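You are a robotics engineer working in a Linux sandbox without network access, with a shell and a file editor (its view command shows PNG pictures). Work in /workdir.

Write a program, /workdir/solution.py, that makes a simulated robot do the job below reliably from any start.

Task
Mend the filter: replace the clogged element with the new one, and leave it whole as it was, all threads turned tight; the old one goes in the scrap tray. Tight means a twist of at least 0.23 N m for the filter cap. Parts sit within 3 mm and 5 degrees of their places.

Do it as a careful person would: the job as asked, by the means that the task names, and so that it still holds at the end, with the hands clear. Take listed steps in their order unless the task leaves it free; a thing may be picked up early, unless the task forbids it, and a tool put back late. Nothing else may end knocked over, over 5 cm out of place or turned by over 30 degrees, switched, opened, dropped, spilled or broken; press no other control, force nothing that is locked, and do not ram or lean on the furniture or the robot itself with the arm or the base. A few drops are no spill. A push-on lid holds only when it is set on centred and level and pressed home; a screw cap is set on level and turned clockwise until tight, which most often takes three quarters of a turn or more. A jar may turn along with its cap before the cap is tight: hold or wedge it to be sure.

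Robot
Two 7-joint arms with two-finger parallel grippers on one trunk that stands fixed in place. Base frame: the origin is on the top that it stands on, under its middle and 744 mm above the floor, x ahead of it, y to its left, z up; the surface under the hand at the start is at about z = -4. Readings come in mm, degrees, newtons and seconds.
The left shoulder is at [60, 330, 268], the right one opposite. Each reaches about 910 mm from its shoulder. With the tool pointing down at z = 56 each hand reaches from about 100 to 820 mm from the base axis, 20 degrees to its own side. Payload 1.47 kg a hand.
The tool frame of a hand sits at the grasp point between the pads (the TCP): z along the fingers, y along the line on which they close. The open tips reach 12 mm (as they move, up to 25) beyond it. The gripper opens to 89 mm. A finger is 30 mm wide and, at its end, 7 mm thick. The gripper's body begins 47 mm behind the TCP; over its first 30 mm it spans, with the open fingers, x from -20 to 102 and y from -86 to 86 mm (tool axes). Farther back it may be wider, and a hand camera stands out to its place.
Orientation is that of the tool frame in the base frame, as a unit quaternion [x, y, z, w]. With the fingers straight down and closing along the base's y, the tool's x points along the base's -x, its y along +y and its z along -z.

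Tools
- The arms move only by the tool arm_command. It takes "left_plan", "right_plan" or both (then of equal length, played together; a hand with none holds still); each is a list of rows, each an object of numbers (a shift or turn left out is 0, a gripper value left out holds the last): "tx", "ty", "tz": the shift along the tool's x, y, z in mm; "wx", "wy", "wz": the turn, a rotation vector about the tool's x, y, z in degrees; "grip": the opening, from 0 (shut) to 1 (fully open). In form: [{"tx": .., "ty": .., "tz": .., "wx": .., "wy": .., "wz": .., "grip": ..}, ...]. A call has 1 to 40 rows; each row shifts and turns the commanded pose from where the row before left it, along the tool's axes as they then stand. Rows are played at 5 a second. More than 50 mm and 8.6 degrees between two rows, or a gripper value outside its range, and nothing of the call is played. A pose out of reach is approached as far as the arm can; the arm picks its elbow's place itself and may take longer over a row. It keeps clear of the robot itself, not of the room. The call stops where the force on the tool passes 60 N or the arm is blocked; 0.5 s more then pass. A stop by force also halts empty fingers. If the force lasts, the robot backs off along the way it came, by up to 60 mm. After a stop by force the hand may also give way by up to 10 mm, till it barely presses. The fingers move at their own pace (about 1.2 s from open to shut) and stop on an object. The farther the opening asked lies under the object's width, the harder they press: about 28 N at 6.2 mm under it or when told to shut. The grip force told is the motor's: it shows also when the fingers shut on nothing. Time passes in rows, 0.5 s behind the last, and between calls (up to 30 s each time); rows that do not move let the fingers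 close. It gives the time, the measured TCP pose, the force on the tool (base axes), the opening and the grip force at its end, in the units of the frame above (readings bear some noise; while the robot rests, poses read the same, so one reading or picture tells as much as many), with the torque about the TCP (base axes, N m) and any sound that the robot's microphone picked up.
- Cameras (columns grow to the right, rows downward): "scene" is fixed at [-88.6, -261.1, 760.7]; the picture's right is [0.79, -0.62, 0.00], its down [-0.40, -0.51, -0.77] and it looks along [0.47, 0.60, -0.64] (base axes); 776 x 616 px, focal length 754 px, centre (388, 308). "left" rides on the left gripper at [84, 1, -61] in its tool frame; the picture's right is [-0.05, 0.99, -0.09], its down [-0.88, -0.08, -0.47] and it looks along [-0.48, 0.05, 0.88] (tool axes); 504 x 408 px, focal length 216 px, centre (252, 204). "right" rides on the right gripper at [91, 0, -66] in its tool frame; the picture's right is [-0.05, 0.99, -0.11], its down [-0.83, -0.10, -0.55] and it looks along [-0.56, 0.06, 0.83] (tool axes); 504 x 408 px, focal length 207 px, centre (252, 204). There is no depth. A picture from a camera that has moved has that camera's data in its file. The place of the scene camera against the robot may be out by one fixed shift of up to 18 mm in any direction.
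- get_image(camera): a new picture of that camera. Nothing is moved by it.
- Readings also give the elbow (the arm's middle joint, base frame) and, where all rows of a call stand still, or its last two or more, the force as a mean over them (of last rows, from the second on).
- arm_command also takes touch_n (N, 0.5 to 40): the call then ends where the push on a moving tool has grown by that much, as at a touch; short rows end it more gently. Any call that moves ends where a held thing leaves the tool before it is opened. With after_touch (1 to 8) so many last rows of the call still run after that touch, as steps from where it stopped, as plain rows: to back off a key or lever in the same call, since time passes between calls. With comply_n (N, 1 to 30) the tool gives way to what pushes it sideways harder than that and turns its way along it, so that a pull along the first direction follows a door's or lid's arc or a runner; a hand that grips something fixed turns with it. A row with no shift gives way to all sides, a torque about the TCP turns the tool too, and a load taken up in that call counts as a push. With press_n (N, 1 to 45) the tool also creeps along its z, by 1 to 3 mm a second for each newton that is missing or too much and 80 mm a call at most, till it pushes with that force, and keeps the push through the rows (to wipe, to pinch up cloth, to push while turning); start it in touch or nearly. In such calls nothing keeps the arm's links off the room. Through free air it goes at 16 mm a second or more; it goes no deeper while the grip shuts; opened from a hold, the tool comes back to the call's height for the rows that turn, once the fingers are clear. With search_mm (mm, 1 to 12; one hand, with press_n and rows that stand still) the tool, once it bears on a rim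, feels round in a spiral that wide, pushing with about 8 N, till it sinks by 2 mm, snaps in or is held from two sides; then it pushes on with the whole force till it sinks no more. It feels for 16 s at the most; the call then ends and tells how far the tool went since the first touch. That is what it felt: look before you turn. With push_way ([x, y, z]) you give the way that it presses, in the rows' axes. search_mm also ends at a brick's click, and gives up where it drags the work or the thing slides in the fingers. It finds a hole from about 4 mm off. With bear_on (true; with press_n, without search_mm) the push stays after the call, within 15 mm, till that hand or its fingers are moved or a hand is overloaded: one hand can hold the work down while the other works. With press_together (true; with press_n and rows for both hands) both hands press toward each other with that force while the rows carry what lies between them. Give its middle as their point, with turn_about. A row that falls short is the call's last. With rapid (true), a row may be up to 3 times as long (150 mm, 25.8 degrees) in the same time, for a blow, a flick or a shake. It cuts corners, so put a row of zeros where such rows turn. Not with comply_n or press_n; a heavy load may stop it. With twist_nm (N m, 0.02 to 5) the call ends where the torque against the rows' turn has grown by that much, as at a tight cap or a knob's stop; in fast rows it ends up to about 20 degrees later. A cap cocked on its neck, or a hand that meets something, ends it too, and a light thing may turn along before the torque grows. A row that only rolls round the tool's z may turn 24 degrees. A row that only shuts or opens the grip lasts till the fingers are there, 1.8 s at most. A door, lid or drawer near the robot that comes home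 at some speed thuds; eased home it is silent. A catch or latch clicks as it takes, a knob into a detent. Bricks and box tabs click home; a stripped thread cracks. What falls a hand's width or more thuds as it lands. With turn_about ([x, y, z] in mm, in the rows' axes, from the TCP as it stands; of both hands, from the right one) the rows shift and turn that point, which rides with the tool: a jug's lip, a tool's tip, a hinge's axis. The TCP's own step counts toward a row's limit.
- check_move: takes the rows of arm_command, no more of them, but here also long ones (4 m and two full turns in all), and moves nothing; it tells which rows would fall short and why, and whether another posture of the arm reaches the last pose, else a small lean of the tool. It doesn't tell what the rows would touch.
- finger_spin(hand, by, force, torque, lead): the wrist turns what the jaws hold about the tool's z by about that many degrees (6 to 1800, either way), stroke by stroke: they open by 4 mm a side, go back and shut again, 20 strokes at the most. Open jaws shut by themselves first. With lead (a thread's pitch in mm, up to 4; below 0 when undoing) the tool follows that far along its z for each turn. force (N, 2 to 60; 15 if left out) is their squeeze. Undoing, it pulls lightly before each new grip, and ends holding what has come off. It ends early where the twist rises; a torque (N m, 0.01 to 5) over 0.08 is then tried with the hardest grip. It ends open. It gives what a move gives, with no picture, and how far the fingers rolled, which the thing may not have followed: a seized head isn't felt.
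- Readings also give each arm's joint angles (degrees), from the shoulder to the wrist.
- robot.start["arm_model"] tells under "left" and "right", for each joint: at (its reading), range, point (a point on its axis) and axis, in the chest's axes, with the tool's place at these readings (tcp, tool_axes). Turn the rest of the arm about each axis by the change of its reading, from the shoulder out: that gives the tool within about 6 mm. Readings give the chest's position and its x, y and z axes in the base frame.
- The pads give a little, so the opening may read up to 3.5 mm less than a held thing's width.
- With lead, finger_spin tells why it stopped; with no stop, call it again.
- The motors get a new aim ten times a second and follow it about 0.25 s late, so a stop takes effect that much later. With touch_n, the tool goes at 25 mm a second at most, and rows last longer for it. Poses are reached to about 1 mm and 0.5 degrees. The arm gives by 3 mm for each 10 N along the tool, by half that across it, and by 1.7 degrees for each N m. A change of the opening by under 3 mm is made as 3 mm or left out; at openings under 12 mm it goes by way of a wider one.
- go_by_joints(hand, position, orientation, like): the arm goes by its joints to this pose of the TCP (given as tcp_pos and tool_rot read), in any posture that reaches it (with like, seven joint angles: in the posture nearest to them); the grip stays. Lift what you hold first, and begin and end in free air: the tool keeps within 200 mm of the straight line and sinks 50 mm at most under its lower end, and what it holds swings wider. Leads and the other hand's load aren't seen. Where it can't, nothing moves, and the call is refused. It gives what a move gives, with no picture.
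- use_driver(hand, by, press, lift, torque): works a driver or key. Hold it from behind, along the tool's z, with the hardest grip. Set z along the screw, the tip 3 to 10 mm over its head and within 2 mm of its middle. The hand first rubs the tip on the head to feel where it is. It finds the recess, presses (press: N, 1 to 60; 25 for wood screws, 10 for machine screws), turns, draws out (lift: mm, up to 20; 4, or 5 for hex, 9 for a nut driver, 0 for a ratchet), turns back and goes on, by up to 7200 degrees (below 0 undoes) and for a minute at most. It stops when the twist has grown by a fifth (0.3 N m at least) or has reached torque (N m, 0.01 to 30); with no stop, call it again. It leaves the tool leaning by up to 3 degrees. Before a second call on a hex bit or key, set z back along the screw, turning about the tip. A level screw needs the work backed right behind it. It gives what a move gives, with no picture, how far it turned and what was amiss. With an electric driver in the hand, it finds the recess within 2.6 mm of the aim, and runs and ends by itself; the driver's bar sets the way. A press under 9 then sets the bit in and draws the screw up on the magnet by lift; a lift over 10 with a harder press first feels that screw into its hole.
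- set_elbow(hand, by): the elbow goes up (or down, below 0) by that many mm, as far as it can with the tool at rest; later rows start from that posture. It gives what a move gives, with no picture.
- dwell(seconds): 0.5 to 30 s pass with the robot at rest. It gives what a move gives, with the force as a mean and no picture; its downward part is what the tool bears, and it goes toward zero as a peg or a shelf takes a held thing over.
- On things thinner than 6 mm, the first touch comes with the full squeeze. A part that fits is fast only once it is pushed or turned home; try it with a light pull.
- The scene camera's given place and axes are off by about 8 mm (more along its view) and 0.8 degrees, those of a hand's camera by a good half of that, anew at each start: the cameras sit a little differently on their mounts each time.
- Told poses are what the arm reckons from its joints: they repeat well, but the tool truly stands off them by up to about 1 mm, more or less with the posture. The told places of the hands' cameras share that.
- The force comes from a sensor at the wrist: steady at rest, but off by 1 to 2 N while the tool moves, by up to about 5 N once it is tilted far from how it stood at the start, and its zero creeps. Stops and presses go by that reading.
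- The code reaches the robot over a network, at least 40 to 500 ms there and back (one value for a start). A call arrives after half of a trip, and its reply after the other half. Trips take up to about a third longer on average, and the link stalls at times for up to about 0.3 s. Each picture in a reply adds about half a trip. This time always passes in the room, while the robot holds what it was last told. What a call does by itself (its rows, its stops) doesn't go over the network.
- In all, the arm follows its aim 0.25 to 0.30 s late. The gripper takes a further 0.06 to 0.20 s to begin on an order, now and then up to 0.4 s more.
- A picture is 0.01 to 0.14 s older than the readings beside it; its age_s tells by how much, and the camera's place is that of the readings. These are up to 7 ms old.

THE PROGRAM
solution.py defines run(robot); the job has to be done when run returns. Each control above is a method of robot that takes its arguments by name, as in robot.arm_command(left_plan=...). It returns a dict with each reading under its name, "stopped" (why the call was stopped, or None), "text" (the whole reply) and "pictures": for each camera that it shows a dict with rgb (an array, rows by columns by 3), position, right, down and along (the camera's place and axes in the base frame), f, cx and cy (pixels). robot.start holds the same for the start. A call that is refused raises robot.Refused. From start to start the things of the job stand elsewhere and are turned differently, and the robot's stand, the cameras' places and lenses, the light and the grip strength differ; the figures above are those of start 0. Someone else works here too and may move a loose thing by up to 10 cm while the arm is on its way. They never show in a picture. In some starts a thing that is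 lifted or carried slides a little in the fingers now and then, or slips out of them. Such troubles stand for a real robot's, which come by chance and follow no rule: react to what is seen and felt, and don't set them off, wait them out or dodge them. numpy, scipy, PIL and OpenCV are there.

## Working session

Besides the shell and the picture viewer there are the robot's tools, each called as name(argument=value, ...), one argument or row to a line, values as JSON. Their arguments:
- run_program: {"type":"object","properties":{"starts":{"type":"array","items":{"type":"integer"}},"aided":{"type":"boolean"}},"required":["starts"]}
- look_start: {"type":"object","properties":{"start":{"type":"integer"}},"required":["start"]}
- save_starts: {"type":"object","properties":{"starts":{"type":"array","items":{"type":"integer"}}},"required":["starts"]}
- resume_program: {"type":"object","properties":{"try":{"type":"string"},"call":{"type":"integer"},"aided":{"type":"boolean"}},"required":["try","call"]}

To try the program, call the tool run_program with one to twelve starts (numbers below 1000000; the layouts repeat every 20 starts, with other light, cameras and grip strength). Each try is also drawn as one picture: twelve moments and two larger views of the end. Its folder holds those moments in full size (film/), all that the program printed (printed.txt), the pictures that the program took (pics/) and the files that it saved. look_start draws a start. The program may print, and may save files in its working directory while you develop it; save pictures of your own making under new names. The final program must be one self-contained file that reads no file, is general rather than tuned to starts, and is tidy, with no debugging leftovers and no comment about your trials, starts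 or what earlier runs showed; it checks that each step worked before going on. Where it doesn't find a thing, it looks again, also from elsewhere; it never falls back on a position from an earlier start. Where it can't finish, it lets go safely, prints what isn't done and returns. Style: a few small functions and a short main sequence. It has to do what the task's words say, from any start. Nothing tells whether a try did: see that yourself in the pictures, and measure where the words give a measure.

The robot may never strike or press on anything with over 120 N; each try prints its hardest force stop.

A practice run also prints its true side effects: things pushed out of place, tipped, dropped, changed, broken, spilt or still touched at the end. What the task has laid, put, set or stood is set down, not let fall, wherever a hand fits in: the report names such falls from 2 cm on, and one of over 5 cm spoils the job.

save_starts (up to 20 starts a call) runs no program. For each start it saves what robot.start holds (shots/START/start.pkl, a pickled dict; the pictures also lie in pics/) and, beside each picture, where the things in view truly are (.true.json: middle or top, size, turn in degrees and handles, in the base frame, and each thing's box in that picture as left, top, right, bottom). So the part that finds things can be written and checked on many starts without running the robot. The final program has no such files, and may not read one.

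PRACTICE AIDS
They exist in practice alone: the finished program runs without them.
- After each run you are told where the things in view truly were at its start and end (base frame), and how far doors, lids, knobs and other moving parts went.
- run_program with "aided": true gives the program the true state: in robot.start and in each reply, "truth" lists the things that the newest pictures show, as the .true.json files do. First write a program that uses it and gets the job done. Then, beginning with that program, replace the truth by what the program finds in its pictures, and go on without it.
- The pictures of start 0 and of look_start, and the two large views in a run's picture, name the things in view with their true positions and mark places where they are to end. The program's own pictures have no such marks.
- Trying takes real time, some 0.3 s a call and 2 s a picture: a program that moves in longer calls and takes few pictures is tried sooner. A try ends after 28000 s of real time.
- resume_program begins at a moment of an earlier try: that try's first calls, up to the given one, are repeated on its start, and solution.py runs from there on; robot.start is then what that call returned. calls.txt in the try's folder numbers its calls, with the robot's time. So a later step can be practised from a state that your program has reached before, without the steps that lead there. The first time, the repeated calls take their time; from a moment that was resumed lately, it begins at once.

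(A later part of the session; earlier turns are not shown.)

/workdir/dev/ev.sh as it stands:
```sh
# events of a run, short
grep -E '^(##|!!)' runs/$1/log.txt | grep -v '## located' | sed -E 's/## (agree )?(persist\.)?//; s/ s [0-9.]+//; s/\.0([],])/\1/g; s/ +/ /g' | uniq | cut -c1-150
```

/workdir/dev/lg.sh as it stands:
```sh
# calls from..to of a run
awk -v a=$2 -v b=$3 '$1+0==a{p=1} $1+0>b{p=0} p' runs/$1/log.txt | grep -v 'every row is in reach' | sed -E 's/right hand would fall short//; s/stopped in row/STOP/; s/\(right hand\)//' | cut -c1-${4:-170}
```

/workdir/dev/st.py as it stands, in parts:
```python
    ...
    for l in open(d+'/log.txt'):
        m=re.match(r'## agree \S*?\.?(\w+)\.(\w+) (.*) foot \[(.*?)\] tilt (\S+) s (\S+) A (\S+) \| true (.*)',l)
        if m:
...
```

```bash
cd /workdir && bash dev/ev.sh 018_start18 | head -70
```

```text
feel -4.46
feel 145.64
take_stock.measure_filter cap foot [304.57 6.73 55.66] tilt 0.0 A 0.86 | true ([305, 7], [54, 145], 0)
stock cap foot [304.57 6.73 55.66] tilt 0.0 top -4.458639865002144 cam [ 0.38 -4.71 3.82 -0.02 0.16 0.29] | true ([305, 7], [54, 145], 0)
stock new element foot [326.05 176.07 -7.1 ] tilt 7.8 | true ([326, 181], [-4, 67], 0)
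take_off.locate cap foot [304.53 6.68 55.61] tilt 0.1 A 0.83 | true ([305, 7], [54, 145], 0)
lower 2.69 [-0.61 0.26 2.69]
take_off.locate cap foot [219.3 149.6 -3.12] tilt 0.1 A 0.92 | true ([220, 150], [-4, 87], 0)
take_off.locate retainer foot [304.6 6.79 112.12] tilt 1.4 A 0.97 | true ([305, 7], [112, 124], 0)
lower -1.18 [ 0.35 1.07 -1.18]
take_off.locate retainer foot [419.54 189.49 -3.75] tilt 1.3 A 0.94 | true ([421, 189], [-4, 8], 0)
take_off.locate strainer foot [304.46 6.84 101.08] tilt 0.3 A 0.86 | true ([305, 7], [101, 117], 0)
lower -1.16 [ 0.28 -0.09 -1.16]
take_off.locate strainer foot [ 80.46 109.19 -4.13] tilt 0.6 A 0.88 | true ([81, 110], [-4, 11], 0)
scrap.locate clogged element foot [304.14 6.8 35.09] tilt 0.3 A 0.80 | true ([305, 7], [34, 106], 0)
lower -0.49 [-0.82 0.02 -0.49]
scrap.locate clogged element foot [ 164.53 -145.05 1.16] tilt 0.2 A 0.82 | true ([165, -145], [0, 71], 0)
install.locate new element foot [324.97 180.96 -3.93] tilt 0.2 A 0.92 | true ([326, 181], [-4, 67], 0)
!! INJECT over:new:20
!! Trying again: the new element slipped out
install.locate new element foot [282.31 13.87 68.99] tilt 97.5 A 0.40 | true ([327, 7], [64, 135], 0)
install.locate new element foot [325.95 6.81 65.01] tilt 0.1 A 0.86 | true ([327, 7], [64, 135], 0)
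lower 1.57 [0.03 0.66 1.57]
install.locate new element foot [304.36 7.3 35.41] tilt 0.1 A 0.88 | true ([305, 7], [34, 106], 0)
install.locate strainer foot [ 80.34 109.3 -4.16] tilt 0.4 A 0.90 | true ([81, 110], [-4, 11], 0)
lower 0.96 [0.51 0.57 0.96]
install.locate strainer foot [305.07 7.23 100.99] tilt 0.4 A 0.85 | true ([306, 7], [101, 117], 0)
install.locate retainer foot [419.25 189.26 -3.67] tilt 1.1 A 0.98 | true ([421, 189], [-4, 8], 0)
!! INJECT over:ret:15
!! Trying again: the retainer slipped out
install.locate retainer foot [301.76 6.46 107.93] tilt 25.2 A 0.41 | true ([320, 7], [135, 147], 0)
install.locate retainer foot [425.7 7.92 7.93] tilt 178.3 A 0.94 | true ([320, 7], [135, 147], 0)
install.locate strainer foot [305.2 7.43 101.21] tilt 0.2 A 0.86 | true ([306, 7], [101, 117], 0)
install.locate retainer foot [425.7 8.12 7.88] tilt 179.1 A 0.94 | true ([320, 7], [135, 147], 0)
!! Trying again: the hand met something on its way to the retainer
install.locate retainer foot [425.35 8.54 8.3 ] tilt 177.6 A 0.94 | true ([320, 7], [135, 147], 0)
install.locate strainer foot [304.63 6.13 101.21] tilt 0.3 A 0.87 | true ([306, 7], [101, 117], 0)
install.locate retainer foot [425.36 8.62 8.04] tilt 178.6 A 0.93 | true ([320, 7], [135, 147], 0)
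lower 0.72 [ 0.68 -0.49 0.72]
install.locate retainer foot [ 520.6 -588.68 7.83] tilt 176.5 A 0.92 | true ([521, -592], [-5, 8], 180)
lower 9.67 [-0.27 -0.04 9.67]
install.locate retainer foot [ 452. -536.81 12.71] tilt 90.9 A 0.84 | true ([453, -532], [-8, 33], 90)
set_aside.check_hold.check_hold retainer foot [ 520.26 -510.69 120.1 ] tilt 10.2 A 0.96 | true ([520, -511], [118, 131], 1)
set_aside.check_hold.check_hold retainer foot [ 520.21 -510.18 120.73] tilt 0.3 A 0.94 | true ([520, -511], [118, 131], 1)
lower 2.37 [ 0.82 -0.27 2.37]
install.locate retainer foot [ 520.65 -509.9 -3.7 ] tilt 0.5 A 0.98 | true ([521, -511], [-4, 8], 0)
lower 1.28 [0.65 0.6 1.28]
install.locate retainer foot [304.64 5.95 112.11] tilt 2.4 A 0.97 | true ([306, 6], [112, 124], 0)
install.locate cap foot [219.51 149.55 -3.55] tilt 0.2 A 0.91 | true ([220, 150], [-4, 87], 0)
lower 2.38 [0.09 0.06 2.38]
install.locate cap foot [304.7 6.55 63.75] tilt 0.2 A 0.85 | true ([305, 7], [63, 154], 0)
lower 3.89 [-0.36 -0.19 3.89]
!! Trying again: the cap didn't go home
lower 1.01 [0.44 0.53 1.01]
install.locate cap foot [340.71 150.39 -3.3 ] tilt 0.1 A 0.90 | true ([342, 150], [-4, 87], 0)
install.locate retainer foot [304.89 5.74 112.22] tilt 1.4 A 0.96 | true ([306, 6], [112, 124], 0)
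install.locate cap foot [340.54 150.43 -3.05] tilt 0.1 A 0.93 | true ([342, 150], [-4, 87], 0)
lower 2.08 [-0. 0.1 2.08]
install.locate cap foot [304.79 6.57 63.66] tilt 0.2 A 0.84 | true ([305, 7], [63, 154], 0)
lower 3.3 [0.11 0.21 3.3 ]
!! Trying again: the cap didn't go home
lower 1.12 [0.6 1.43 1.12]
install.locate cap foot [340.51 150.71 -3.1 ] tilt 0.1 A 0.92 | true ([342, 151], [-4, 87], 0)
install.locate retainer foot [304.79 6.14 112.14] tilt 1.8 A 0.96 | true ([306, 6], [112, 124], 0)
install.locate cap foot [340.84 150.44 -3.27] tilt 0.1 A 0.91 | true ([342, 151], [-4, 87], 0)
lower 2.28 [-0.4 -0.01 2.28]
install.locate cap foot [304.64 6.52 63.61] tilt 0.1 A 0.81 | true ([305, 7], [63, 154], 0)
lower 3.64 [-0.2 -0.09 3.64]
!! Trying again: the cap didn't go home
lower 1.47 [-0.05 1.35 1.47]
```

```bash
cd /workdir && for r in runs/018_* runs/017_* runs/015_*; do echo "== $r"; grep -E '## stock cap' $r/log.txt | cut -c1-90; grep -E '^## (agree .*locate cap|lower)' $r/log.txt | tail -n +7 | grep -A2 'cap foot' | head -6 | tail -4 | sed -E 's/## agree //; s/ +/ /g' | cut -c1-140; done; grep -n "def screw_on" -A32 bak/v1.py
```

```text
== runs/018_start0
## stock cap foot [290.68 159.71  57.41] tilt 0.0 s 0.934 top -4.058639865002146 cam [-0.3
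## lower -1.1 [ 0.87 0.88 -1.1 ]
--
install.locate cap foot [ 621.84 -210.98 -3.34] tilt 0.4 s 0.934 A 0.86 | true ([622.0, -211.0], [-4.0, 89.0], 0)
## lower 0.77 [0.06 0.42 0.77]
== runs/018_start1
## stock cap foot [245.13  56.57  60.85] tilt 0.0 s 0.976 top -0.3586398650021465 cam [ 4.
install.locate cap foot [359.46 189.82 0.18] tilt 0.2 s 0.976 A 0.91 | true ([359.0, 190.0], [-1.0, 96.0], 0)
## lower 0.34 [-0.02 0.36 0.34]
install.locate cap foot [245.24 56.74 69.45] tilt 0.2 s 0.976 A 0.85 | true ([245.0, 57.0], [69.0, 165.0], 0)
== runs/018_start10
## stock cap foot [273.69  22.52  58.41] tilt 0.0 s 1.014 top -5.958639865002144 cam [ 1.5
## lower 1.77 [0.94 1.27 1.77]
install.locate cap foot [361.2 171.68 -5.08] tilt 0.1 s 1.014 A 0.89 | true ([361.0, 172.0], [-6.0, 94.0], 0)
install.locate cap foot [361.1 171.61 -5.08] tilt 0.1 s 1.014 A 0.87 | true ([361.0, 172.0], [-6.0, 94.0], 0)
## lower 1.77 [-0.29 -0.2 1.77]
== runs/018_start14
## stock cap foot [277.   172.52  65.31] tilt 0.0 s 1.051 top -0.6586398650021437 cam [ 4.
install.locate cap foot [379.8 30.79 -0.22] tilt 0.1 s 1.051 A 0.87 | true ([380.0, 31.0], [-1.0, 103.0], 0)
## lower 3.57 [-0.65 0.49 3.57]
install.locate cap foot [277.03 172.69 75.82] tilt 0.1 s 1.051 A 0.80 | true ([277.0, 172.0], [75.0, 179.0], 0)
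== runs/018_start16
## stock cap foot [286.76  90.04  57.63] tilt 0.0 s 0.917 top -4.8586398650021465 cam [ 4.
== runs/018_start18
## stock cap foot [304.57   6.73  55.66] tilt 0.0 s 0.914 top -4.458639865002144 cam [ 0.3
install.locate cap foot [304.7 6.55 63.75] tilt 0.2 s 0.914 A 0.85 | true ([305.0, 7.0], [63.0, 154.0], 0)
## lower 3.89 [-0.36 -0.19 3.89]
## lower 1.01 [0.44 0.53 1.01]
install.locate cap foot [340.71 150.39 -3.3 ] tilt 0.1 s 0.914 A 0.90 | true ([342.0, 150.0], [-4.0, 87.0], 0)
== runs/018_start19
## stock cap foot [319.67  35.28  61.73] tilt 0.0 s 1.006 top -3.058639865002146 cam [ 3.1
== runs/018_start2
## stock cap foot [240.83  88.35  63.47] tilt 0.0 s 1.048 top -4.558639865002146 cam [-0.5
take_off.locate cap foot [249.59 -36.73 85.4 ] tilt 140.8 s 1.048 A 0.86 | true ([230.0, -63.0], [-30.0, 121.0], 141)
take_off.locate cap foot [218.92 -76.02 22.34] tilt 41.6 s 1.048 A 0.70 | true ([232.0, -60.0], [-32.0, 122.0], 139)
take_off.locate cap foot [218.8 -75.77 22.29] tilt 41.5 s 1.048 A 0.71 | true ([232.0, -60.0], [-32.0, 122.0], 139)
take_off.locate cap foot [218.95 -76.06 22.2 ] tilt 41.6 s 1.048 A 0.70 | true ([232.0, -60.0], [-32.0, 122.0], 139)
== runs/018_start6
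## stock cap foot [177.75  78.19  63.09] tilt 0.0 s 1.009 top -1.3586398650021465 cam [ 1.
install.locate cap foot [ 319.35 -110.06 0.01] tilt 0.3 s 1.009 A 0.89 | true ([320.0, -110.0], [-2.0, 99.0], 0)
## lower 0.99 [0.38 0.28 0.99]
install.locate cap foot [177.42 77.97 71.85] tilt 0.2 s 1.009 A 0.85 | true ([178.0, 78.0], [71.0, 171.0], 0)
== runs/018_start8
## stock cap foot [297.14  17.4   65.11] tilt 0.0 s 1.000 top -0.6586398650021437 cam [ 2.
install.locate cap foot [465.1 26.56 0.48] tilt 0.2 s 1.000 A 0.87 | true ([465.0, 27.0], [-1.0, 99.0], 0)
install.locate cap foot [464.77 26.95 0.62] tilt 0.2 s 1.000 A 0.83 | true ([465.0, 27.0], [-1.0, 99.0], 0)
## lower 1.28 [-0.14 -0.51 1.28]
install.locate cap foot [297.27 17.42 72.81] tilt 0.2 s 1.000 A 0.83 | true ([297.0, 18.0], [72.0, 171.0], 0)
== runs/017_start1
## stock cap foot [245.28  56.56  60.89] tilt 0.0 s 0.976 top -0.4586398650021444 cam [ 4.
persist.install.locate cap foot [339.54 210.74 -0.11] tilt 0.0 s 0.976 A 0.92 | true ([340.0, 211.0], [-1.0, 96.0], 0)
## lower 0.2 [-0.31 -0.05 0.2 ]
persist.install.locate cap foot [245.36 56.59 69.48] tilt 0.3 s 0.976 A 0.86 | true ([245.0, 57.0], [69.0, 165.0], 0)
== runs/017_start11
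## stock cap foot [535.06  24.48  58.34] tilt 0.0 s 0.987 top -5.158639865002144 cam [-2.0
persist.install.locate cap foot [ 639.78 -129.8 -4.29] tilt 0.2 s 0.987 A 0.89 | true ([640.0, -130.0], [-5.0, 93.0], 0)
## lower 1.43 [ 0.1 -0.29 1.43]
persist.install.locate cap foot [534.88 24.58 66.68] tilt 0.1 s 0.987 A 0.83 | true ([535.0, 25.0], [66.0, 164.0], 0)
== runs/017_start13
## stock cap foot [243.45  20.14  63.92] tilt 0.0 s 1.004 top -1.1586398650021437 cam [-3.
persist.install.locate cap foot [299.47 189.37 -0.19] tilt 0.1 s 1.004 A 0.88 | true ([298.0, 189.0], [-1.0, 99.0], 0)
## lower 0.9 [-0. -0.01 0.9 ]
persist.install.locate cap foot [243.46 19.94 71.89] tilt 0.0 s 1.004 A 0.85 | true ([243.0, 20.0], [71.0, 171.0], 0)
== runs/017_start15
## stock cap foot [277.59 147.08  52.6 ] tilt 0.0 s 0.929 top -7.758639865002145 cam [ 5.2
persist.install.locate cap foot [120.14 150.5 -7.51] tilt 0.3 s 0.929 A 0.89 | true ([121.0, 151.0], [-8.0, 84.0], 0)
## lower 1.83 [-0.18 -0.07 1.83]
persist.install.locate cap foot [277.44 147.16 60.68] tilt 0.1 s 0.929 A 0.89 | true ([278.0, 147.0], [60.0, 152.0], 0)
== runs/017_start17
## stock cap foot [314.19  94.12  55.29] tilt 0.0 s 1.019 top -8.458639865002144 cam [-3.9
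persist.install.locate cap foot [260.2 271.38 -8.11] tilt 0.3 s 1.019 A 0.92 | true ([260.0, 271.0], [-8.0, 92.0], 0)
## lower 1.16 [ 0.02 -0.13 1.16]
persist.install.locate cap foot [314.18 94.1 65.55] tilt 0.1 s 1.019 A 0.89 | true ([314.0, 94.0], [65.0, 166.0], 0)
== runs/017_start3
## stock cap foot [318.26 -90.66  61.88] tilt 0.0 s 1.057 top -8.458639865002144 cam [-1.0
persist.install.locate cap foot [373.19 75.75 32.05] tilt 65.0 s 1.057 A 0.22 | true ([415.0, 33.0], [-8.0, 97.0], 0)
persist.install.locate cap foot [414.93 33.28 -7.95] tilt 0.1 s 1.057 A 0.82 | true ([415.0, 33.0], [-8.0, 97.0], 0)
## lower 0.88 [-0.12 0.08 0.88]
persist.install.locate cap foot [318.41 -90.84 68.48] tilt 0.1 s 1.057 A 0.71 | true ([318.0, -91.0], [67.0, 172.0], 0)
== runs/017_start4
## stock cap foot [274.11 119.36  50.76] tilt 0.0 s 0.925 top -7.158639865002144 cam [-0.6
persist.install.locate cap foot [ 479.76 -129.54 -6.69] tilt 0.2 s 0.925 A 0.93 | true ([480.0, -129.0], [-7.0, 84.0], 0)
## lower 0.25 [-0.23 0.1 0.25]
persist.install.locate cap foot [274.32 119.49 58.92] tilt 0.1 s 0.925 A 0.89 | true ([274.0, 120.0], [58.0, 150.0], 0)
== runs/017_start5
## stock cap foot [310.47  34.02  54.71] tilt 0.0 s 0.960 top -5.758639865002145 cam [-0.9
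persist.install.locate cap foot [240.41 210.5 -5.35] tilt 0.2 s 0.960 A 0.89 | true ([240.0, 212.0], [-5.0, 90.0], 0)
## lower -1.04 [ 0.23 0.12 -1.04]
persist.install.locate cap foot [310.58 33.88 62.04] tilt 0.1 s 0.960 A 0.79 | true ([311.0, 35.0], [62.0, 157.0], 0)
== runs/017_start7
## stock cap foot [293.17  33.39  61.97] tilt 0.0 s 1.046 top -4.558639865002146 cam [ 3.2
persist.install.locate cap foot [141.04 151.22 -3.82] tilt 0.2 s 1.046 A 0.92 | true ([141.0, 151.0], [-4.0, 99.0], 0)
## lower 1.0 [ 0.54 -0.2 1. ]
persist.install.locate cap foot [293.09 33.3 71.4 ] tilt 0.2 s 1.046 A 0.87 | true ([293.0, 33.0], [71.0, 175.0], 0)
== runs/017_start9
## stock cap foot [258.37 139.27  56.66] tilt 0.0 s 1.007 top -6.458639865002144 cam [-2.5
persist.install.locate cap foot [ 500.15 -169.69 -5.68] tilt 0.1 s 1.007 A 0.94 | true ([500.0, -170.0], [-7.0, 93.0], 0)
persist.install.locate cap foot [ 490.64 -169.52 -5.88] tilt 0.1 s 1.007 A 0.95 | true ([490.0, -170.0], [-7.0, 93.0], 0)
## lower -0.39 [-0.29 0.07 -0.39]
persist.install.locate cap foot [258.37 139.37 64.22] tilt 0.1 s 1.007 A 0.86 | true ([258.0, 139.0], [64.0, 163.0], 0)
== runs/015_start12
## stock cap foot [250.31 159.61  52.4 ] tilt 0.0 s 0.946 top -6.8586398650021465 cam [-0.
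persist.install.locate cap foot [360.45 29.48 -6.39] tilt 0.1 s 0.946 A 0.80 | true ([360.0, 30.0], [-7.0, 87.0], 0)
## lower 1.07 [-0.54 -0.31 1.07]
persist.install.locate cap foot [250.79 159.44 61.78] tilt 0.4 s 0.946 A 0.86 | true ([250.0, 160.0], [61.0, 155.0], 0)
== runs/015_start2
## stock cap foot [240.88  88.33  63.66] tilt 0.0 s 1.048 top -4.758639865002145 cam [-0.4
persist.install.locate cap foot [340.24 -68.85 -4.5 ] tilt 0.1 s 1.048 A 0.91 | true ([340.0, -69.0], [-6.0, 98.0], 0)
## lower 0.32 [-0.24 0.15 0.32]
persist.install.locate cap foot [241.19 88.44 70.49] tilt 0.4 s 1.048 A 0.88 | true ([240.0, 88.0], [69.0, 173.0], 0)
1039:def screw_on(arm, bench):
1040-    """Turn the cap down till it begins to bind, then slowly till it is tight."""
1041-    for _ in range(8):
1042-        take_head(arm, bench, 120)
1043-        if turn_cap(arm, bench, 240, 12, 0.12):
1044-            break
1045-    take_head(arm, bench, 120)
1046-    for _ in range(25):
1047-        if turn_cap(arm, bench, 8, 0.5, max(TIGHT - max(arm.twist, 0), 0.05)):
1048-            break
1049-    else:
1050-        raise Mishap("the cap doesn't get tight")
1051-    arm.grip(bench.cap.width + 20)
1052-    arm.rise(40)
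1053-    return bench.seated(bench.cap).point(CAP.height)[2] - feel(arm, bench, bench.cap.point(CAP.height)) > THREAD - 3
1054-
1055-
1056-# ---------------------------------------------------------------- the job
1057-
1058-def regain(arm, bench):
1059-    """After a mishap: expect a lost part under the hand, and free the fingers if they hold nothing."""
1060-    if arm.hold and not arm.grips(arm.hold.part):
1061-        part, arm.hold = arm.hold.part, None
1062-        on_table = part.at(np.r_[arm.pos[:2], bench.top + part.half])
1063-        part.move_to(on_table if apart(arm.pos, bench.housing.middle) > 60 else bench.seated(part))
1064-    if not arm.hold:
1065-        arm.grip(arm.opening + 14)
1066-
1067-
1068-def persist(arm, bench, step, *parts):
1069-    """Repeat a step till it is done; false if that doesn't come about."""
1070-    for _ in range(14):
1071-        try:
```

```bash
cd /workdir; bash dev/ev.sh 018_start19 | sed -n 12,40p; echo; bash dev/ev.sh 018_start16 | sed -n 12,75p
```

```text
!! Trying again: the retainer slid in the fingers
lower 0.96 [0.64 0.79 0.96]
take_off.locate retainer foot [199.61 130.66 -2.95] tilt 2.4 A 0.97 | true ([200, 131], [-3, 10], 0)
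take_off.locate strainer foot [319.72 35.29 113.5 ] tilt 0.4 A 0.83 | true ([320, 36], [113, 131], 0)
lower -1.29 [ 0.35 0.85 -1.29]
take_off.locate strainer foot [260.37 249.94 -2.32] tilt 0.2 A 0.87 | true ([261, 250], [-3, 15], 0)
scrap.locate clogged element foot [319.11 34.61 41.04] tilt 0.7 A 0.79 | true ([320, 36], [40, 119], 0)
!! Trying again: stopped in row 5 (right hand): the held thing left the tool; the commanded pose is now the measured one
scrap.locate clogged element foot [ 263.25 -108.05 4.34] tilt 46.2 A 0.11 | true ([189, -165], [-7, 64], 90)
scrap.locate clogged element foot [ 155.19 -169.71 15.14] tilt 110.3 A 0.30 | true ([189, -165], [-7, 64], 90)
scrap.locate clogged element foot [ 156.54 -168.5 20.18] tilt 109.1 A 0.27 | true ([189, -165], [-7, 64], 90)
scrap.locate clogged element foot [309.76 24.6 10.76] tilt 14.6 A 0.34 | true ([189, -165], [-7, 64], 90)
scrap.locate clogged element foot [ 157.01 -171.23 19.52] tilt 110.6 A 0.27 | true ([189, -165], [-7, 64], 90)
scrap.locate clogged element foot [314.77 31.47 77.31] tilt 164.2 A 0.39 | true ([189, -165], [-7, 64], 90)
!! Trying again: the clogged element isn't to be found
scrap.locate clogged element foot [ 156.22 -174.03 15.37] tilt 108.6 A 0.30 | true ([189, -165], [-7, 64], 90)
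scrap.locate clogged element foot [316.22 30.76 77.32] tilt 166.3 A 0.42 | true ([189, -165], [-7, 64], 90)
scrap.locate clogged element foot [ 155.25 -168.55 15.82] tilt 110.5 A 0.29 | true ([189, -165], [-7, 64], 90)
scrap.locate clogged element foot [327.15 -4.88 50.94] tilt 97.1 A 0.30 | true ([189, -165], [-7, 64], 90)
scrap.locate clogged element foot [ 155.72 -170.44 15.51] tilt 110.4 A 0.29 | true ([189, -165], [-7, 64], 90)
scrap.locate clogged element foot [325.35 70.53 42.8 ] tilt 98.6 A 0.30 | true ([189, -165], [-7, 64], 90)
!! Trying again: the clogged element isn't to be found
scrap.locate clogged element foot [ 153.85 -170.05 4.22] tilt 102.6 A 0.22 | true ([189, -165], [-7, 64], 90)
scrap.locate clogged element foot [313.67 17.86 14.02] tilt 19.2 A 0.29 | true ([189, -165], [-7, 64], 90)
scrap.locate clogged element foot [ 157.01 -168.65 21.28] tilt 108.6 A 0.28 | true ([189, -165], [-7, 64], 90)
scrap.locate clogged element foot [312.96 17.28 14.28] tilt 20.4 A 0.29 | true ([189, -165], [-7, 64], 90)
scrap.locate clogged element foot [ 155.1 -169.14 15.65] tilt 110.2 A 0.28 | true ([189, -165], [-7, 64], 90)
scrap.locate clogged element foot [311.64 18.21 13.71] tilt 20.0 A 0.29 | true ([189, -165], [-7, 64], 90)
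!! Trying again: the clogged element isn't to be found

!! Trying again: the retainer slid in the fingers
lower 0.87 [0.54 0.4 0.87]
take_off.locate retainer foot [ 42.9 148.4 -5.74] tilt 1.7 A 0.97 | true ([43, 148], [-6, 6], 0)
take_off.locate strainer foot [286.68 89.64 101.21] tilt 0.5 A 0.78 | true ([286, 90], [101, 117], 0)
set_aside.check_hold.check_hold strainer foot [-59.1 151.53 249.16] tilt 0.3 A 0.86 | true ([-60, 148], [247, 263], 0)
set_aside.check_hold.check_hold strainer foot [-60.47 148.35 246.48] tilt 0.3 A 0.56 | true ([-60, 148], [247, 263], 0)
!! Trying again: the strainer slid in the fingers
lower 1.08 [ 0.4 -0.12 1.08]
take_off.locate strainer foot [-59.05 146.51 -5.02] tilt 1.7 A 0.85 | true ([-59, 146], [-6, 10], 0)
scrap.locate clogged element foot [280.25 88.81 36.32] tilt 5.1 A 0.76 | true ([286, 90], [34, 105], 0)
set_aside.check_hold.check_hold clogged element foot [115.74 194.87 117.47] tilt 5.9 A 0.94 | true ([117, 193], [113, 190], 5)
set_aside.check_hold.check_hold clogged element foot [118.92 190.57 117.85] tilt 0.1 A 0.16 | true ([117, 193], [113, 190], 5)
!! Trying again: the clogged element slid in the fingers
lower 0.91 [-0.45 0.48 0.91]
scrap.locate clogged element foot [119.77 191.32 -4.63] tilt 0.2 A 0.93 | true ([119, 191], [-6, 66], 0)
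!! INJECT over:clog:5
!! Trying again: the clogged element slipped out
scrap.locate clogged element foot [262.58 -92.69 -0.87] tilt 0.2 A 0.78 | true ([262, -93], [-2, 70], 0)
lower -0.02 [ 0.77 0.61 -0.02]
scrap.locate clogged element foot [245.23 -99.96 -0.87] tilt 0.1 A 0.77 | true ([245, -100], [-2, 70], 0)
install.locate new element foot [216.6 206.56 -5.31] tilt 0.4 A 0.89 | true ([215, 207], [-6, 66], 0)
lower 0.49 [0.43 0.66 0.49]
install.locate new element foot [287.47 90.88 34.53] tilt 0.7 A 0.76 | true ([286, 91], [34, 105], 0)
install.locate strainer foot [-59.02 146.33 -2.56] tilt 1.4 A 0.87 | true ([-59, 146], [-6, 10], 0)
!! INJECT over:str:15
!! Trying again: the strainer slipped out
install.locate strainer foot [291.39 90.56 90.52] tilt 18.4 A 0.44 | true ([275, -13], [-6, 10], 0)
install.locate strainer foot [274.84 -13.03 -4.92] tilt 1.0 A 0.84 | true ([275, -13], [-6, 10], 0)
install.locate new element foot [286.08 90.89 35.15] tilt 1.2 A 0.74 | true ([286, 90], [34, 105], 0)
install.locate strainer foot [275.24 -13.07 -4.68] tilt 0.9 A 0.83 | true ([275, -13], [-6, 10], 0)
!! Trying again: the hand met something on its way to the strainer
install.locate strainer foot [274.6 -12.95 -4.75] tilt 2.4 A 0.85 | true ([275, -13], [-6, 10], 0)
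install.locate new element foot [286.73 90.68 34.84] tilt 0.3 A 0.75 | true ([286, 91], [34, 105], 0)
install.locate strainer foot [274.61 -12.65 -4.16] tilt 1.3 A 0.86 | true ([275, -13], [-6, 10], 0)
!! Trying again: the hand met something on its way to the strainer
install.locate strainer foot [274.86 -12.95 -5.14] tilt 0.6 A 0.84 | true ([275, -13], [-6, 10], 0)
install.locate new element foot [289.12 92.76 34.56] tilt 2.9 A 0.77 | true ([286, 91], [34, 105], 0)
install.locate strainer foot [275.01 -13.16 -3.88] tilt 1.1 A 0.85 | true ([275, -13], [-6, 10], 0)
!! Trying again: the hand met something on its way to the strainer
install.locate strainer foot [274.55 -12.89 -4.77] tilt 1.5 A 0.84 | true ([275, -13], [-6, 10], 0)
install.locate new element foot [286.39 90.15 34.77] tilt 0.4 A 0.75 | true ([286, 91], [34, 105], 0)
install.locate strainer foot [274.6 -12.93 -4.59] tilt 1.6 A 0.85 | true ([275, -13], [-6, 10], 0)
!! Trying again: the hand met something on its way to the strainer
install.locate strainer foot [274.72 -13.04 -5.09] tilt 1.2 A 0.84 | true ([275, -13], [-6, 10], 0)
install.locate new element foot [287.43 91.08 34.6 ] tilt 1.0 A 0.71 | true ([286, 91], [34, 105], 0)
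install.locate strainer foot [275.08 -13.23 -4.28] tilt 2.2 A 0.84 | true ([275, -13], [-6, 10], 0)
!! Trying again: the hand met something on its way to the strainer
install.locate strainer foot [274.57 -12.95 -4.55] tilt 1.8 A 0.84 | true ([275, -13], [-6, 10], 0)
install.locate new element foot [286.03 89.88 34.86] tilt 0.4 A 0.76 | true ([286, 90], [34, 105], 0)
install.locate strainer foot [274.54 -12.77 -4.56] tilt 2.2 A 0.85 | true ([275, -13], [-6, 10], 0)
!! Trying again: the hand met something on its way to the strainer
install.locate strainer foot [274.78 -12.99 -5.12] tilt 2.6 A 0.85 | true ([275, -13], [-6, 10], 0)
install.locate new element foot [286.38 89.1 34.92] tilt 0.7 A 0.74 | true ([286, 90], [34, 105], 0)
install.locate strainer foot [274.69 -12.95 -4.94] tilt 2.2 A 0.85 | true ([275, -13], [-6, 10], 0)
!! Trying again: the hand met something on its way to the strainer
install.locate strainer foot [274.5 -12.77 -4.64] tilt 1.3 A 0.84 | true ([275, -13], [-6, 10], 0)
install.locate new element foot [287.29 91.3 34.6 ] tilt 1.4 A 0.72 | true ([286, 90], [34, 105], 0)
install.locate strainer foot [275.02 -12.98 -4.26] tilt 1.9 A 0.83 | true ([275, -13], [-6, 10], 0)
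!! Trying again: the hand met something on its way to the strainer
install.locate strainer foot [274.91 -12.88 -5. ] tilt 0.6 A 0.85 | true ([275, -13], [-6, 10], 0)
install.locate new element foot [287.67 90.22 34.84] tilt 1.2 A 0.75 | true ([286, 90], [34, 105], 0)
install.locate strainer foot [275.02 -12.67 -4.56] tilt 1.4 A 0.85 | true ([275, -13], [-6, 10], 0)
!! Trying again: the hand met something on its way to the strainer
install.locate strainer foot [275.01 -12.87 -5.18] tilt 1.0 A 0.84 | true ([275, -13], [-6, 10], 0)
```

View /workdir/runs/018_start16/film.png

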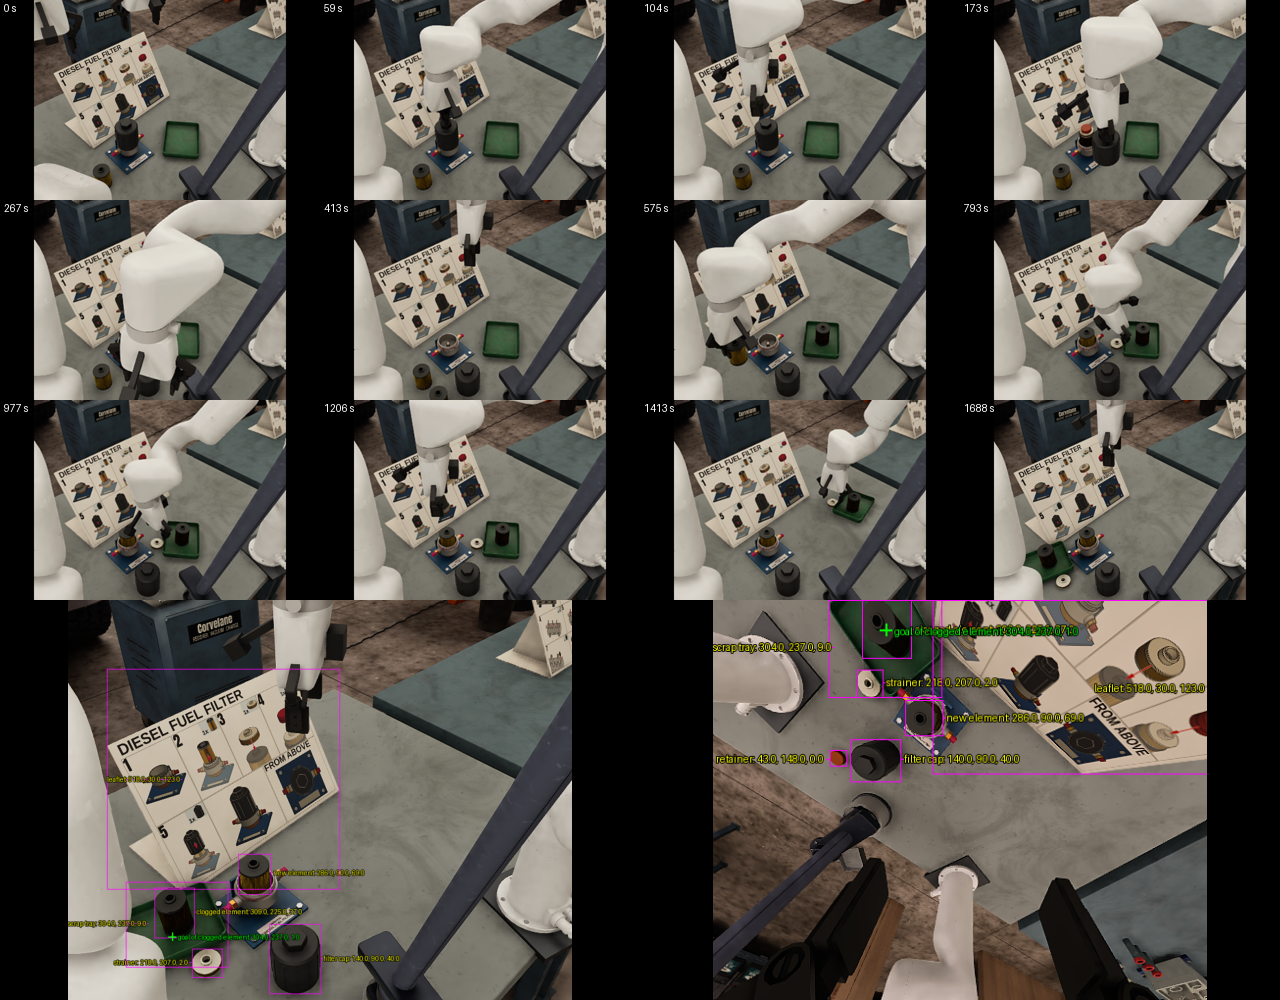

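```bash
cd /workdir && bash dev/ev.sh 018_start16 | sed -n 76,110p; ls runs/018_start16 | grep -v -E 'pkl|map'; grep -n "left the tool" runs/018_start19/log.txt | head -3; du -sh runs/*| sort -h | tail -5; df -h . | tail -1
```

```text
install.locate new element foot [287.15 90.31 34.76] tilt 0.8 A 0.74 | true ([286, 90], [34, 105], 0)
install.locate strainer foot [275.06 -13.1 -4.74] tilt 1.7 A 0.85 | true ([275, -13], [-6, 10], 0)
install.check_hold.check_hold strainer foot [289.41 89.26 136.59] tilt 1.9 A 0.90 | true ([288, 88], [134, 150], 1)
install.check_hold.check_hold strainer foot [285.92 89.99 134.13] tilt 0.6 A 0.30 | true ([288, 88], [134, 150], 1)
!! Trying again: the strainer slid in the fingers
lower 2.2 [ 0.4 -1.21 2.2 ]
install.locate strainer foot [ 401.89 -250.73 -5.05] tilt 1.2 A 0.81 | true ([401, -250], [-6, 10], 0)
install.locate new element foot [285.89 89.93 34.98] tilt 0.6 A 0.79 | true ([286, 90], [34, 105], 0)
install.locate strainer foot [ 402.12 -250.34 -5.24] tilt 0.5 A 0.82 | true ([401, -250], [-6, 10], 0)
!! Trying again: the hand met something on its way to the strainer
install.locate strainer foot [ 402.14 -250.67 -5.47] tilt 0.3 A 0.80 | true ([401, -250], [-6, 10], 0)
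install.locate new element foot [287.54 89.61 34.79] tilt 0.5 A 0.78 | true ([286, 90], [34, 105], 0)
install.locate strainer foot [ 402.07 -250.42 -5.29] tilt 0.6 A 0.80 | true ([401, -250], [-6, 10], 0)
install.check_hold.check_hold strainer foot [282.07 87.21 265.73] tilt 0.7 A 0.85 | true ([285, 88], [263, 280], 1)
install.check_hold.check_hold strainer foot [285.84 89.35 264.94] tilt 0.4 A 0.32 | true ([285, 88], [263, 280], 1)
!! Trying again: the strainer slid in the fingers
set_aside.check_hold.check_hold strainer foot [217.78 209.43 115.35] tilt 0.5 A 0.91 | true ([218, 207], [114, 130], 1)
set_aside.check_hold.check_hold strainer foot [219.71 210.37 116.05] tilt 0.6 A 0.39 | true ([218, 207], [114, 130], 1)
!! Trying again: the strainer slid in the fingers
set_aside.check_hold.check_hold strainer foot [217.35 209.95 115.04] tilt 0.4 A 0.89 | true ([218, 208], [113, 130], 1)
set_aside.check_hold.check_hold strainer foot [219.32 210.18 115.29] tilt 0.1 A 0.39 | true ([218, 208], [113, 130], 1)
!! Trying again: the strainer slid in the fingers
set_aside.check_hold.check_hold strainer foot [218.03 209.22 116.46] tilt 0.1 A 0.83 | true ([218, 207], [115, 132], 1)
set_aside.check_hold.check_hold strainer foot [219.99 209.32 116.66] tilt 0.1 A 0.41 | true ([218, 207], [115, 132], 1)
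!! Trying again: the strainer slid in the fingers
set_aside.check_hold.check_hold strainer foot [217.79 211.23 115.38] tilt 0.6 A 0.85 | true ([218, 209], [114, 130], 1)
set_aside.check_hold.check_hold strainer foot [219.74 210.81 115.07] tilt 0.2 A 0.35 | true ([218, 209], [114, 130], 1)
!! Trying again: the strainer slid in the fingers
set_aside.check_hold.check_hold strainer foot [217.91 209.66 115.9 ] tilt 0.4 A 0.87 | true ([218, 207], [114, 131], 1)
set_aside.check_hold.check_hold strainer foot [219.82 209.58 115.92] tilt 0.3 A 0.40 | true ([218, 207], [114, 131], 1)
!! Trying again: the strainer slid in the fingers
set_aside.check_hold.check_hold strainer foot [217.65 209.53 115.11] tilt 0.2 A 0.91 | true ([218, 207], [113, 130], 1)
set_aside.check_hold.check_hold strainer foot [219.56 209.39 115.04] tilt 0.4 A 0.39 | true ([218, 207], [113, 130], 1)
!! Trying again: the strainer slid in the fingers
set_aside.check_hold.check_hold strainer foot [217.73 210.28 116.23] tilt 0.2 A 0.90 | true ([218, 208], [114, 131], 1)
calls.txt
film
film.png
log.txt
pics
printed.txt
solution.py
start.pk
233:208 scrap.carry_to.approach t 329.6 [270.2, -71.2, 183.0] F [-0.1, 0.6, 0.1] Tz -0.02 w 12.9 1.6 j [70, -25, -18, 148, -9, 56, 9] stopped in row 5 (right hand): the held thing left the tool; 
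234:!! Trying again: stopped in row 5 (right hand): the held thing left the tool; the commanded pose is now the measured one
198M	runs/018_start16
245M	runs/018_start18
251M	runs/018_start2
267M	runs/018_start10
2.0G	runs/018_start19
/dev/vda        252G  6.0G   76G   8% /
```

```bash
cd /workdir && for r in runs/01[3-8]_*; do grep -m2 "left the tool" $r/log.txt 2>/dev/null | grep -v '^!!' | sed "s|^|$r |" | cut -c1-190; done; ls runs/018_start19/*.pkl | sed -n 40,62p; bash dev/lg.sh 018_start19 200 212
```

```text
runs/015_start2 85 park.set_aside.approach t 147.2 [241.1, 88.2, 238.2] F [0.1, -0.2, -0.4] Tz 0.0 w 21.1 1.8 j [38, -3, 28, 119, 2, 64, -121] stopped in row 6 (right hand): the held thing l
runs/017_start11 90 park.set_aside.approach t 174.8 [534.7, 24.8, 222.0] F [-0.2, 0.3, 0.3] Tz 0.01 w 19.1 1.4 j [34, 24, 4, 86, -2, 70, -119] stopped in row 5 (right hand): the held thing l
runs/017_start9 420 install.carry_to.approach t 804.3 [500.5, -169.7, 149.8] F [-0.2, 0.1, -0.1] Tz 0.02 w 9.3 1.2 j [10, 5, 10, 124, -1, 50, 0] stopped in row 6 (right hand): the held thing
runs/018_start10 626 install.set_aside.approach t 1224.7 [273.6, 22.3, 221.4] F [0.3, -0.9, -0.4] Tz -0.01 w 0.0 22.8 j [60, -12, -2, 131, 0, 59, 4] stopped in row 6 (right hand): the held t
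runs/018_start14 282 install.carry_to.approach t 489.7 [459.0, -129.7, 155.5] F [-0.2, 0.3, -0.1] Tz -0.01 w 21.8 1.7 j [40, 1, -14, 129, 0, 50, 30] stopped in row 17 (right hand): the held 
runs/018_start18 1148 install.set_aside.approach t 2237.2 [306.2, 7.2, 205.6] F [-1.3, -0.9, 0.4] Tz -0.01 w 0.0 20.6 j [30, -10, 23, 131, 5, 57, -3] stopped in row 5 (right hand): the held 
runs/018_start19 208 scrap.carry_to.approach t 329.6 [270.2, -71.2, 183.0] F [-0.1, 0.6, 0.1] Tz -0.02 w 12.9 1.6 j [70, -25, -18, 148, -9, 56, 9] stopped in row 5 (right hand): the held thi
runs/018_start8 90 take_off.unscrew.rise t 151.9 [297.2, 17.0, 197.9] F [0.3, -0.2, 0.2] Tz 0.0 w 19.2 1.5 j [41, -8, 14, 130, 2, 57, -122] stopped in row 6 (right hand): the held thing left
runs/018_start19/1072_scrap.locate.inspect.pkl
runs/018_start19/1075_scrap.locate.inspect.pkl
runs/018_start19/1080_scrap.locate.survey.pkl
runs/018_start19/1082_scrap.locate.survey.pkl
runs/018_start19/1084_scrap.locate.survey.pkl
runs/018_start19/1086_scrap.locate.survey.pkl
runs/018_start19/1089_scrap.locate.inspect.pkl
runs/018_start19/1092_scrap.locate.inspect.pkl
runs/018_start19/1095_scrap.locate.inspect.pkl
runs/018_start19/109_take_off.locate.inspect.pkl
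runs/018_start19/1100_scrap.locate.inspect.pkl
runs/018_start19/1103_scrap.locate.inspect.pkl
runs/018_start19/1106_scrap.locate.inspect.pkl
runs/018_start19/1111_scrap.locate.survey.pkl
runs/018_start19/1113_scrap.locate.survey.pkl
runs/018_start19/1115_scrap.locate.survey.pkl
runs/018_start19/1117_scrap.locate.survey.pkl
runs/018_start19/1120_scrap.locate.inspect.pkl
runs/018_start19/1123_scrap.locate.inspect.pkl
runs/018_start19/1126_scrap.locate.inspect.pkl
runs/018_start19/112_take_off.locate.inspect.pkl
runs/018_start19/1131_scrap.locate.inspect.pkl
runs/018_start19/1134_scrap.locate.inspect.pkl
201 scrap.pick.approach t 318.1 [320.0, 35.2, 130.7] F [-0.2, 0.7, 0.2] Tz -0.02 w 88.9 0.1 j [74, 4, -19, 130, 2, 47, -1]  
202 pick.close_on.grip t 319.4 [319.9, 35.2, 130.7] F [0.0, 0.7, 0.3] Tz -0.02 w 73.8 0.0 j [74, 4, -19, 130, 2, 47, -1]  
203 scrap.pick.close_on t 320.7 [320.0, 35.7, 124.0] F [-0.2, 0.5, 0.1] Tz -0.02 w 73.8 0.0 j [74, 5, -19, 130, 2, 46, -2]  
204 scrap.pick.close_on t 322.9 [320.2, 34.4, 105.5] F [-0.3, 0.6, 0.0] Tz -0.02 w 73.8 0.0 j [73, 7, -19, 131, 3, 42, -2]  
205 close_on.grips.grip t 324.9 [320.2, 34.8, 105.8] F [-0.6, 1.1, 0.4] Tz -0.01 w 54.2 27.6 j [73, 7, -19, 131, 3, 42, -2]  
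207 scrap.carry_to.approach t 328.0 [320.5, 34.9, 183.4] F [0.1, 0.5, -1.1] Tz -0.03 w 53.9 27.6 j [72, -1, -18, 126, 0, 55, 0]  
208 scrap.carry_to.approach t 329.6 [270.2, -71.2, 183.0] F [-0.1, 0.6, 0.1] Tz -0.02 w 12.9 1.6 j [70, -25, -18, 148, -9, 56, 9] STOP 5 : the held thing left the tool; 
!! Trying again: STOP 5 : the held thing left the tool; the commanded pose is now the measured one
209 regain.grips.grip t 330.5 [270.2, -71.2, 182.9] F [-0.3, 0.4, 0.3] Tz -0.02 w 0.0 22.8 j [70, -25, -18, 148, -9, 56, 9]  
210 regain.grip t 331.7 [270.2, -71.2, 182.9] F [-0.1, 0.4, 0.0] Tz -0.02 w 14.0 0.1 j [70, -25, -18, 148, -9, 56, 9]  
212 locate.inspect.approach t 335.8 [270.4, -71.3, 149.9] F [0.0, 0.5, 0.2] Tz -0.02 w 14.0 0.0 j [48, -20, 3, 151, 1, 49, 119]  
```

```bash
cd /workdir && cat dev/pk.py dev/off.py dev/t8.py dev/smoke.py
```

```text
import sys,pickle,glob,numpy as np,os
from PIL import Image, ImageDraw
# usage: pk.py out cols scale x0 y0 x1 y1 globs...
out, cols, sc = sys.argv[1], int(sys.argv[2]), float(sys.argv[3]); box=tuple(map(int,sys.argv[4:8])); fs = [f for g in sys.argv[8:] for f in sorted(glob.glob('runs/'+g+'*.pkl'))]
w,h=int((box[2]-box[0])*sc),int((box[3]-box[1])*sc)
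W=Image.new('RGB',(w*cols,h*((len(fs)+cols-1)//cols)))
for i,f in enumerate(fs):
    a=pickle.load(open(f,'rb'))['rgb']; a=(255*(a/255.)**float(os.environ.get('G',1))).astype(np.uint8)
    im=Image.fromarray(a).crop(box).resize((w,h),Image.LANCZOS); ImageDraw.Draw(im).text((3,3),f[5:-4],fill=(255,255,0))
    W.paste(im,(w*(i%cols),h*(i//cols)))
W.save(out)
import pickle,glob,sys,types
src=''.join(open(f).read() for f in sorted(glob.glob('/workdir/src/*.py')))
exec(src)
def load(f): return pickle.load(open(f,'rb'))
def old_camera(d):
    ps=[load(f) for f in sorted(glob.glob(d+'/*.pkl'))]
    ps=[p for p in ps if p['side']=='right']
    c=types.SimpleNamespace()
    c.place=np.median([Rotation.from_quat(p['rot']).inv().apply(p['position']-p['tcp']) for p in ps],0)
    c.axes=np.median([Rotation.from_quat(p['rot']).inv().apply([p['right'],p['down'],p['along']]) for p in ps],0)
    c.table=np.median(ps[0]['rgb'][:180].reshape(-1,3),0).astype(np.float32); c.error=np.zeros(6)
    return c
def overlay(view, parts, box=(140,70,360,310), sc=3, extra=None, label=''):
    im=np.clip((view.rgb/1.6)**.7*255,0,255).astype(np.uint8)
    im=cv2.resize(im[box[1]:box[3],box[0]:box[2]],None,fx=sc,fy=sc,interpolation=cv2.INTER_CUBIC)
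    m=cv2.resize(view.clear[box[1]:box[3],box[0]:box[2]],None,fx=sc,fy=sc,interpolation=cv2.INTER_NEAREST).astype(np.uint8)
    cv2.drawContours(im,cv2.findContours(m,cv2.RETR_LIST,cv2.CHAIN_APPROX_NONE)[0],-1,(0,120,255),1)
    for part in parts:
        P,_,k=edges(part,view.eye)
        for uv,kk in zip((view.project(P)-box[:2]+.5)*sc-.5,k):
            if kk>=0: cv2.circle(im,tuple(uv.round().astype(int).tolist()),1,(0,255,0) if kk else (255,255,0),-1)
    if extra is not None:
        for uv in (view.project(extra)-box[:2]+.5)*sc-.5: cv2.circle(im,tuple(uv.round().astype(int).tolist()),1,(255,0,255),-1)
    cv2.putText(im,label,(3,14),0,.5,(255,255,0),1)
    return im
def sheet(ims,cols,out='/workdir/pics/t.png'):
    while len(ims)%cols: ims=ims+[ims[0]*0]
    cv2.imwrite(out,np.vstack([np.hstack(ims[i:i+cols]) for i in range(0,len(ims),cols)])[:,:,::-1])
np.set_printoptions(precision=2,suppress=True,linewidth=200)
class FakeRobot:
    def __init__(s,d): s.start=load(d+'/start.pk')
def camera_of(d): return Arm(FakeRobot(d)).camera
# flip margins on recorded inspect triples
exec(open('/workdir/dev/off.py').read())
import re
SH={'cap':CAP,'retainer':RETAINER,'strainer':STRAINER,'clogged element':ELEMENT,'new element':ELEMENT}
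def arr(s): return np.array(s.split(),float)
def triples(d):
    cam=camera_of(d); fs=sorted(glob.glob(d+'/*.pkl'),key=lambda f:int(f.split('/')[-1].split('_')[0])); View(load(fs[0]),cam,89); pend=[]; b=Bench()
    byn={int(f.split('/')[-1].split('_')[0]):f for f in fs}
    for l in open(d+'/log.txt'):
        if l.startswith('## stock cap'):
            cam.error=arr(re.search(r'cam \[(.*?)\]',l)[1]); b.top=float(re.search(r'top (\S+)',l)[1]); s=float(re.search(r' s (\S+)',l)[1])
            b.housing.move_to(b.housing.at(np.r_[arr(re.search(r'foot \[(.*?)\]',l)[1])[:2],b.top+36*s],UP,s))
        if 'inspect PIC' in l: pend.append(int(l.split()[0]))
        m=re.match(r'## agree \S+locate (.*) foot \[(.*?)\]',l)
        if m:
            ps=[load(byn[n]) for n in pend]; n=pend[0]; pend=[]
            o=[o for k,o in ps[-1]['truth'].items() if m[1] in k][0]
            part=Part(m[1],SH[m[1]],None,UP,s); part.middle=np.array(o['centre'],float)-UP*(part.shape.height-part.shape.body)*s/2*np.cos(np.radians(o['tilt']))
            yield n,b,part,o,b.screened([View(p,cam,p['width']) for p in ps],part)
if __name__=='__main__':
  for d in sorted(glob.glob('/workdir/runs/'+sys.argv[1]+'*')):
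    for n,b,part,o,views in triples(d):
        if 5<o['tilt']<175: continue
        r=[refine(views,part.at(part.middle,s*UP)) for s in (1,-1)]
        print(d[-7:],n,part.name,o['tilt'],np.round([np.dot(support(views,p),[1,-.35]) for p in r]),np.array([agreement(views,p) for p in r]))
# crude fake robot: only meant to run through the code paths
exec(open('/workdir/dev/off.py').read())
import builtins, symtable
def names(t):
    for s in t.get_symbols():
        if s.is_global() and s.is_referenced() and s.get_name() not in globals() and not hasattr(builtins,s.get_name()): print('UNDEFINED',s.get_name(),t.get_name())
    for c in t.get_children(): names(c)
names(symtable.symtable(src,'s','exec'))
D='/workdir/runs/015_start2'; PS=[load(f) for f in sorted(glob.glob(D+'/*.pkl'))[:14]]
rng=np.random.default_rng(int(sys.argv[1]) if len(sys.argv)>1 else 0)
def frames():
    f=sys._getframe(1); out={}
    while f: out.setdefault(f.f_code.co_name,f.f_locals); f=f.f_back
    return out
class Fake:
    class Refused(Exception): pass
    def __init__(s):
        s.start=load(D+'/start.pk'); s.r=dict(s.start); s.cam=camera_of(D); s.k=0; s.n=0
        s.p=np.array(s.r['right_tcp_pos']); s.R=Rotation.from_quat(s.r['right_tool_rot']); s.yaw=180
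    def out(s,stop=None):
        s.n+=1; j=[0,0,0,90,0,60,heading(s.p-[60,-330,0])-s.yaw]
        s.r.update({'right_tcp_pos':list(s.p),'right_tool_rot':s.R.as_quat(),'stopped':stop,'right_joint angles':j,'text':'every row is in reach'}); return dict(s.r)
    def check_move(s,right_plan): assert len(right_plan)<=40; return s.out()
    def dwell(s,seconds): return s.out()
    def go_by_joints(s,hand,position,orientation,like=None):
        s.r["left_tcp_pos"]=position
        if hand=='right': s.p=np.array(position); s.R=Rotation.from_quat(orientation); s.yaw=like[0]-like[6]
        return s.out()
    def arm_command(s,right_plan=[{}],**g):
        F=frames(); assert 0<len(right_plan)<=40
        for i,r in enumerate(right_plan):
            t=np.array([r.get(k,0) for k in('tx','ty','tz')],float); w=np.array([r.get(k,0) for k in('wx','wy','wz')],float)
            assert length(t)<=50 and (length(w)<=8.6 or length(w)<=24 and not w[:2].any())
            s.p=s.p+s.R.apply(t); s.R=s.R*Rotation.from_rotvec(w,degrees=True); s.yaw+=wrap(heading(s.R.apply([0,1,0]))+90-s.yaw)
            if 'grip' in r:
                assert 0<=r['grip']<=1
                s.r['right_gripper_width']=F['grips']['part'].width*(rng.random()>.08) if 'grips' in F else r['grip']*89
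            if 'touch_n' in g and 'feel' in F and s.p[2]<24.3+(-5 if apart(s.p,np.array([240,88,0]))>40 else 166.7 if 'take_stock' in F else 164): return s.out('asked')
            if 'touch_n' in g and 'lower' in F and s.p[2]<F['lower']['pose'][2]+1+5*(rng.random()<.08): return s.out('asked')
        return s.out('asked' if ('twist_nm' in g and g['twist_nm']<1 or 'unscrew' in F and 'rise' in F) and rng.random()<.5 else None)
    def get_image(s,camera):
        F=frames()
        if 'survey' in F: s.k+=1; p=PS[(s.k-1)%4]
        else:
            A=s.R.apply(s.cam.axes); p=dict(PS[13],position=s.p+s.R.apply(s.cam.place),right=A[0],down=A[1],along=A[2])
        return dict(s.out(),pictures={'right':p})
def over(name,g):
    f=globals()[name]; globals()[name]=lambda *a,**k: g(f(*a,**k),*a,**k)
_fit=fit
fit=lambda views,model,spread,reaches=0: (_fit(views,model,spread,(3,)),model(np.zeros(len(spread))))[1]
_bm=best_match
best_match=lambda views,part,m,a,loose=True: _bm(views,part,m,a,loose) if 'take_stock' in frames() and 'calibrate' not in frames() else part
over('agreement',lambda r,*a: .9 if rng.random()>.08 or 'take_stock' in frames() else .1)
over('best_fit',lambda r,v,g,*a: g[0].at(g[0].middle,UP if rng.random()>.1 or g[0].shape is CAP else compass(40.)) if 'locate' in frames() else g[0])
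_ft=Bench.find_tray
Bench.find_tray=lambda s,v: _ft(s,v) if len(v)==4 else rng.random()>.3
R=Fake(); run(R); print(R.n,'calls')
```

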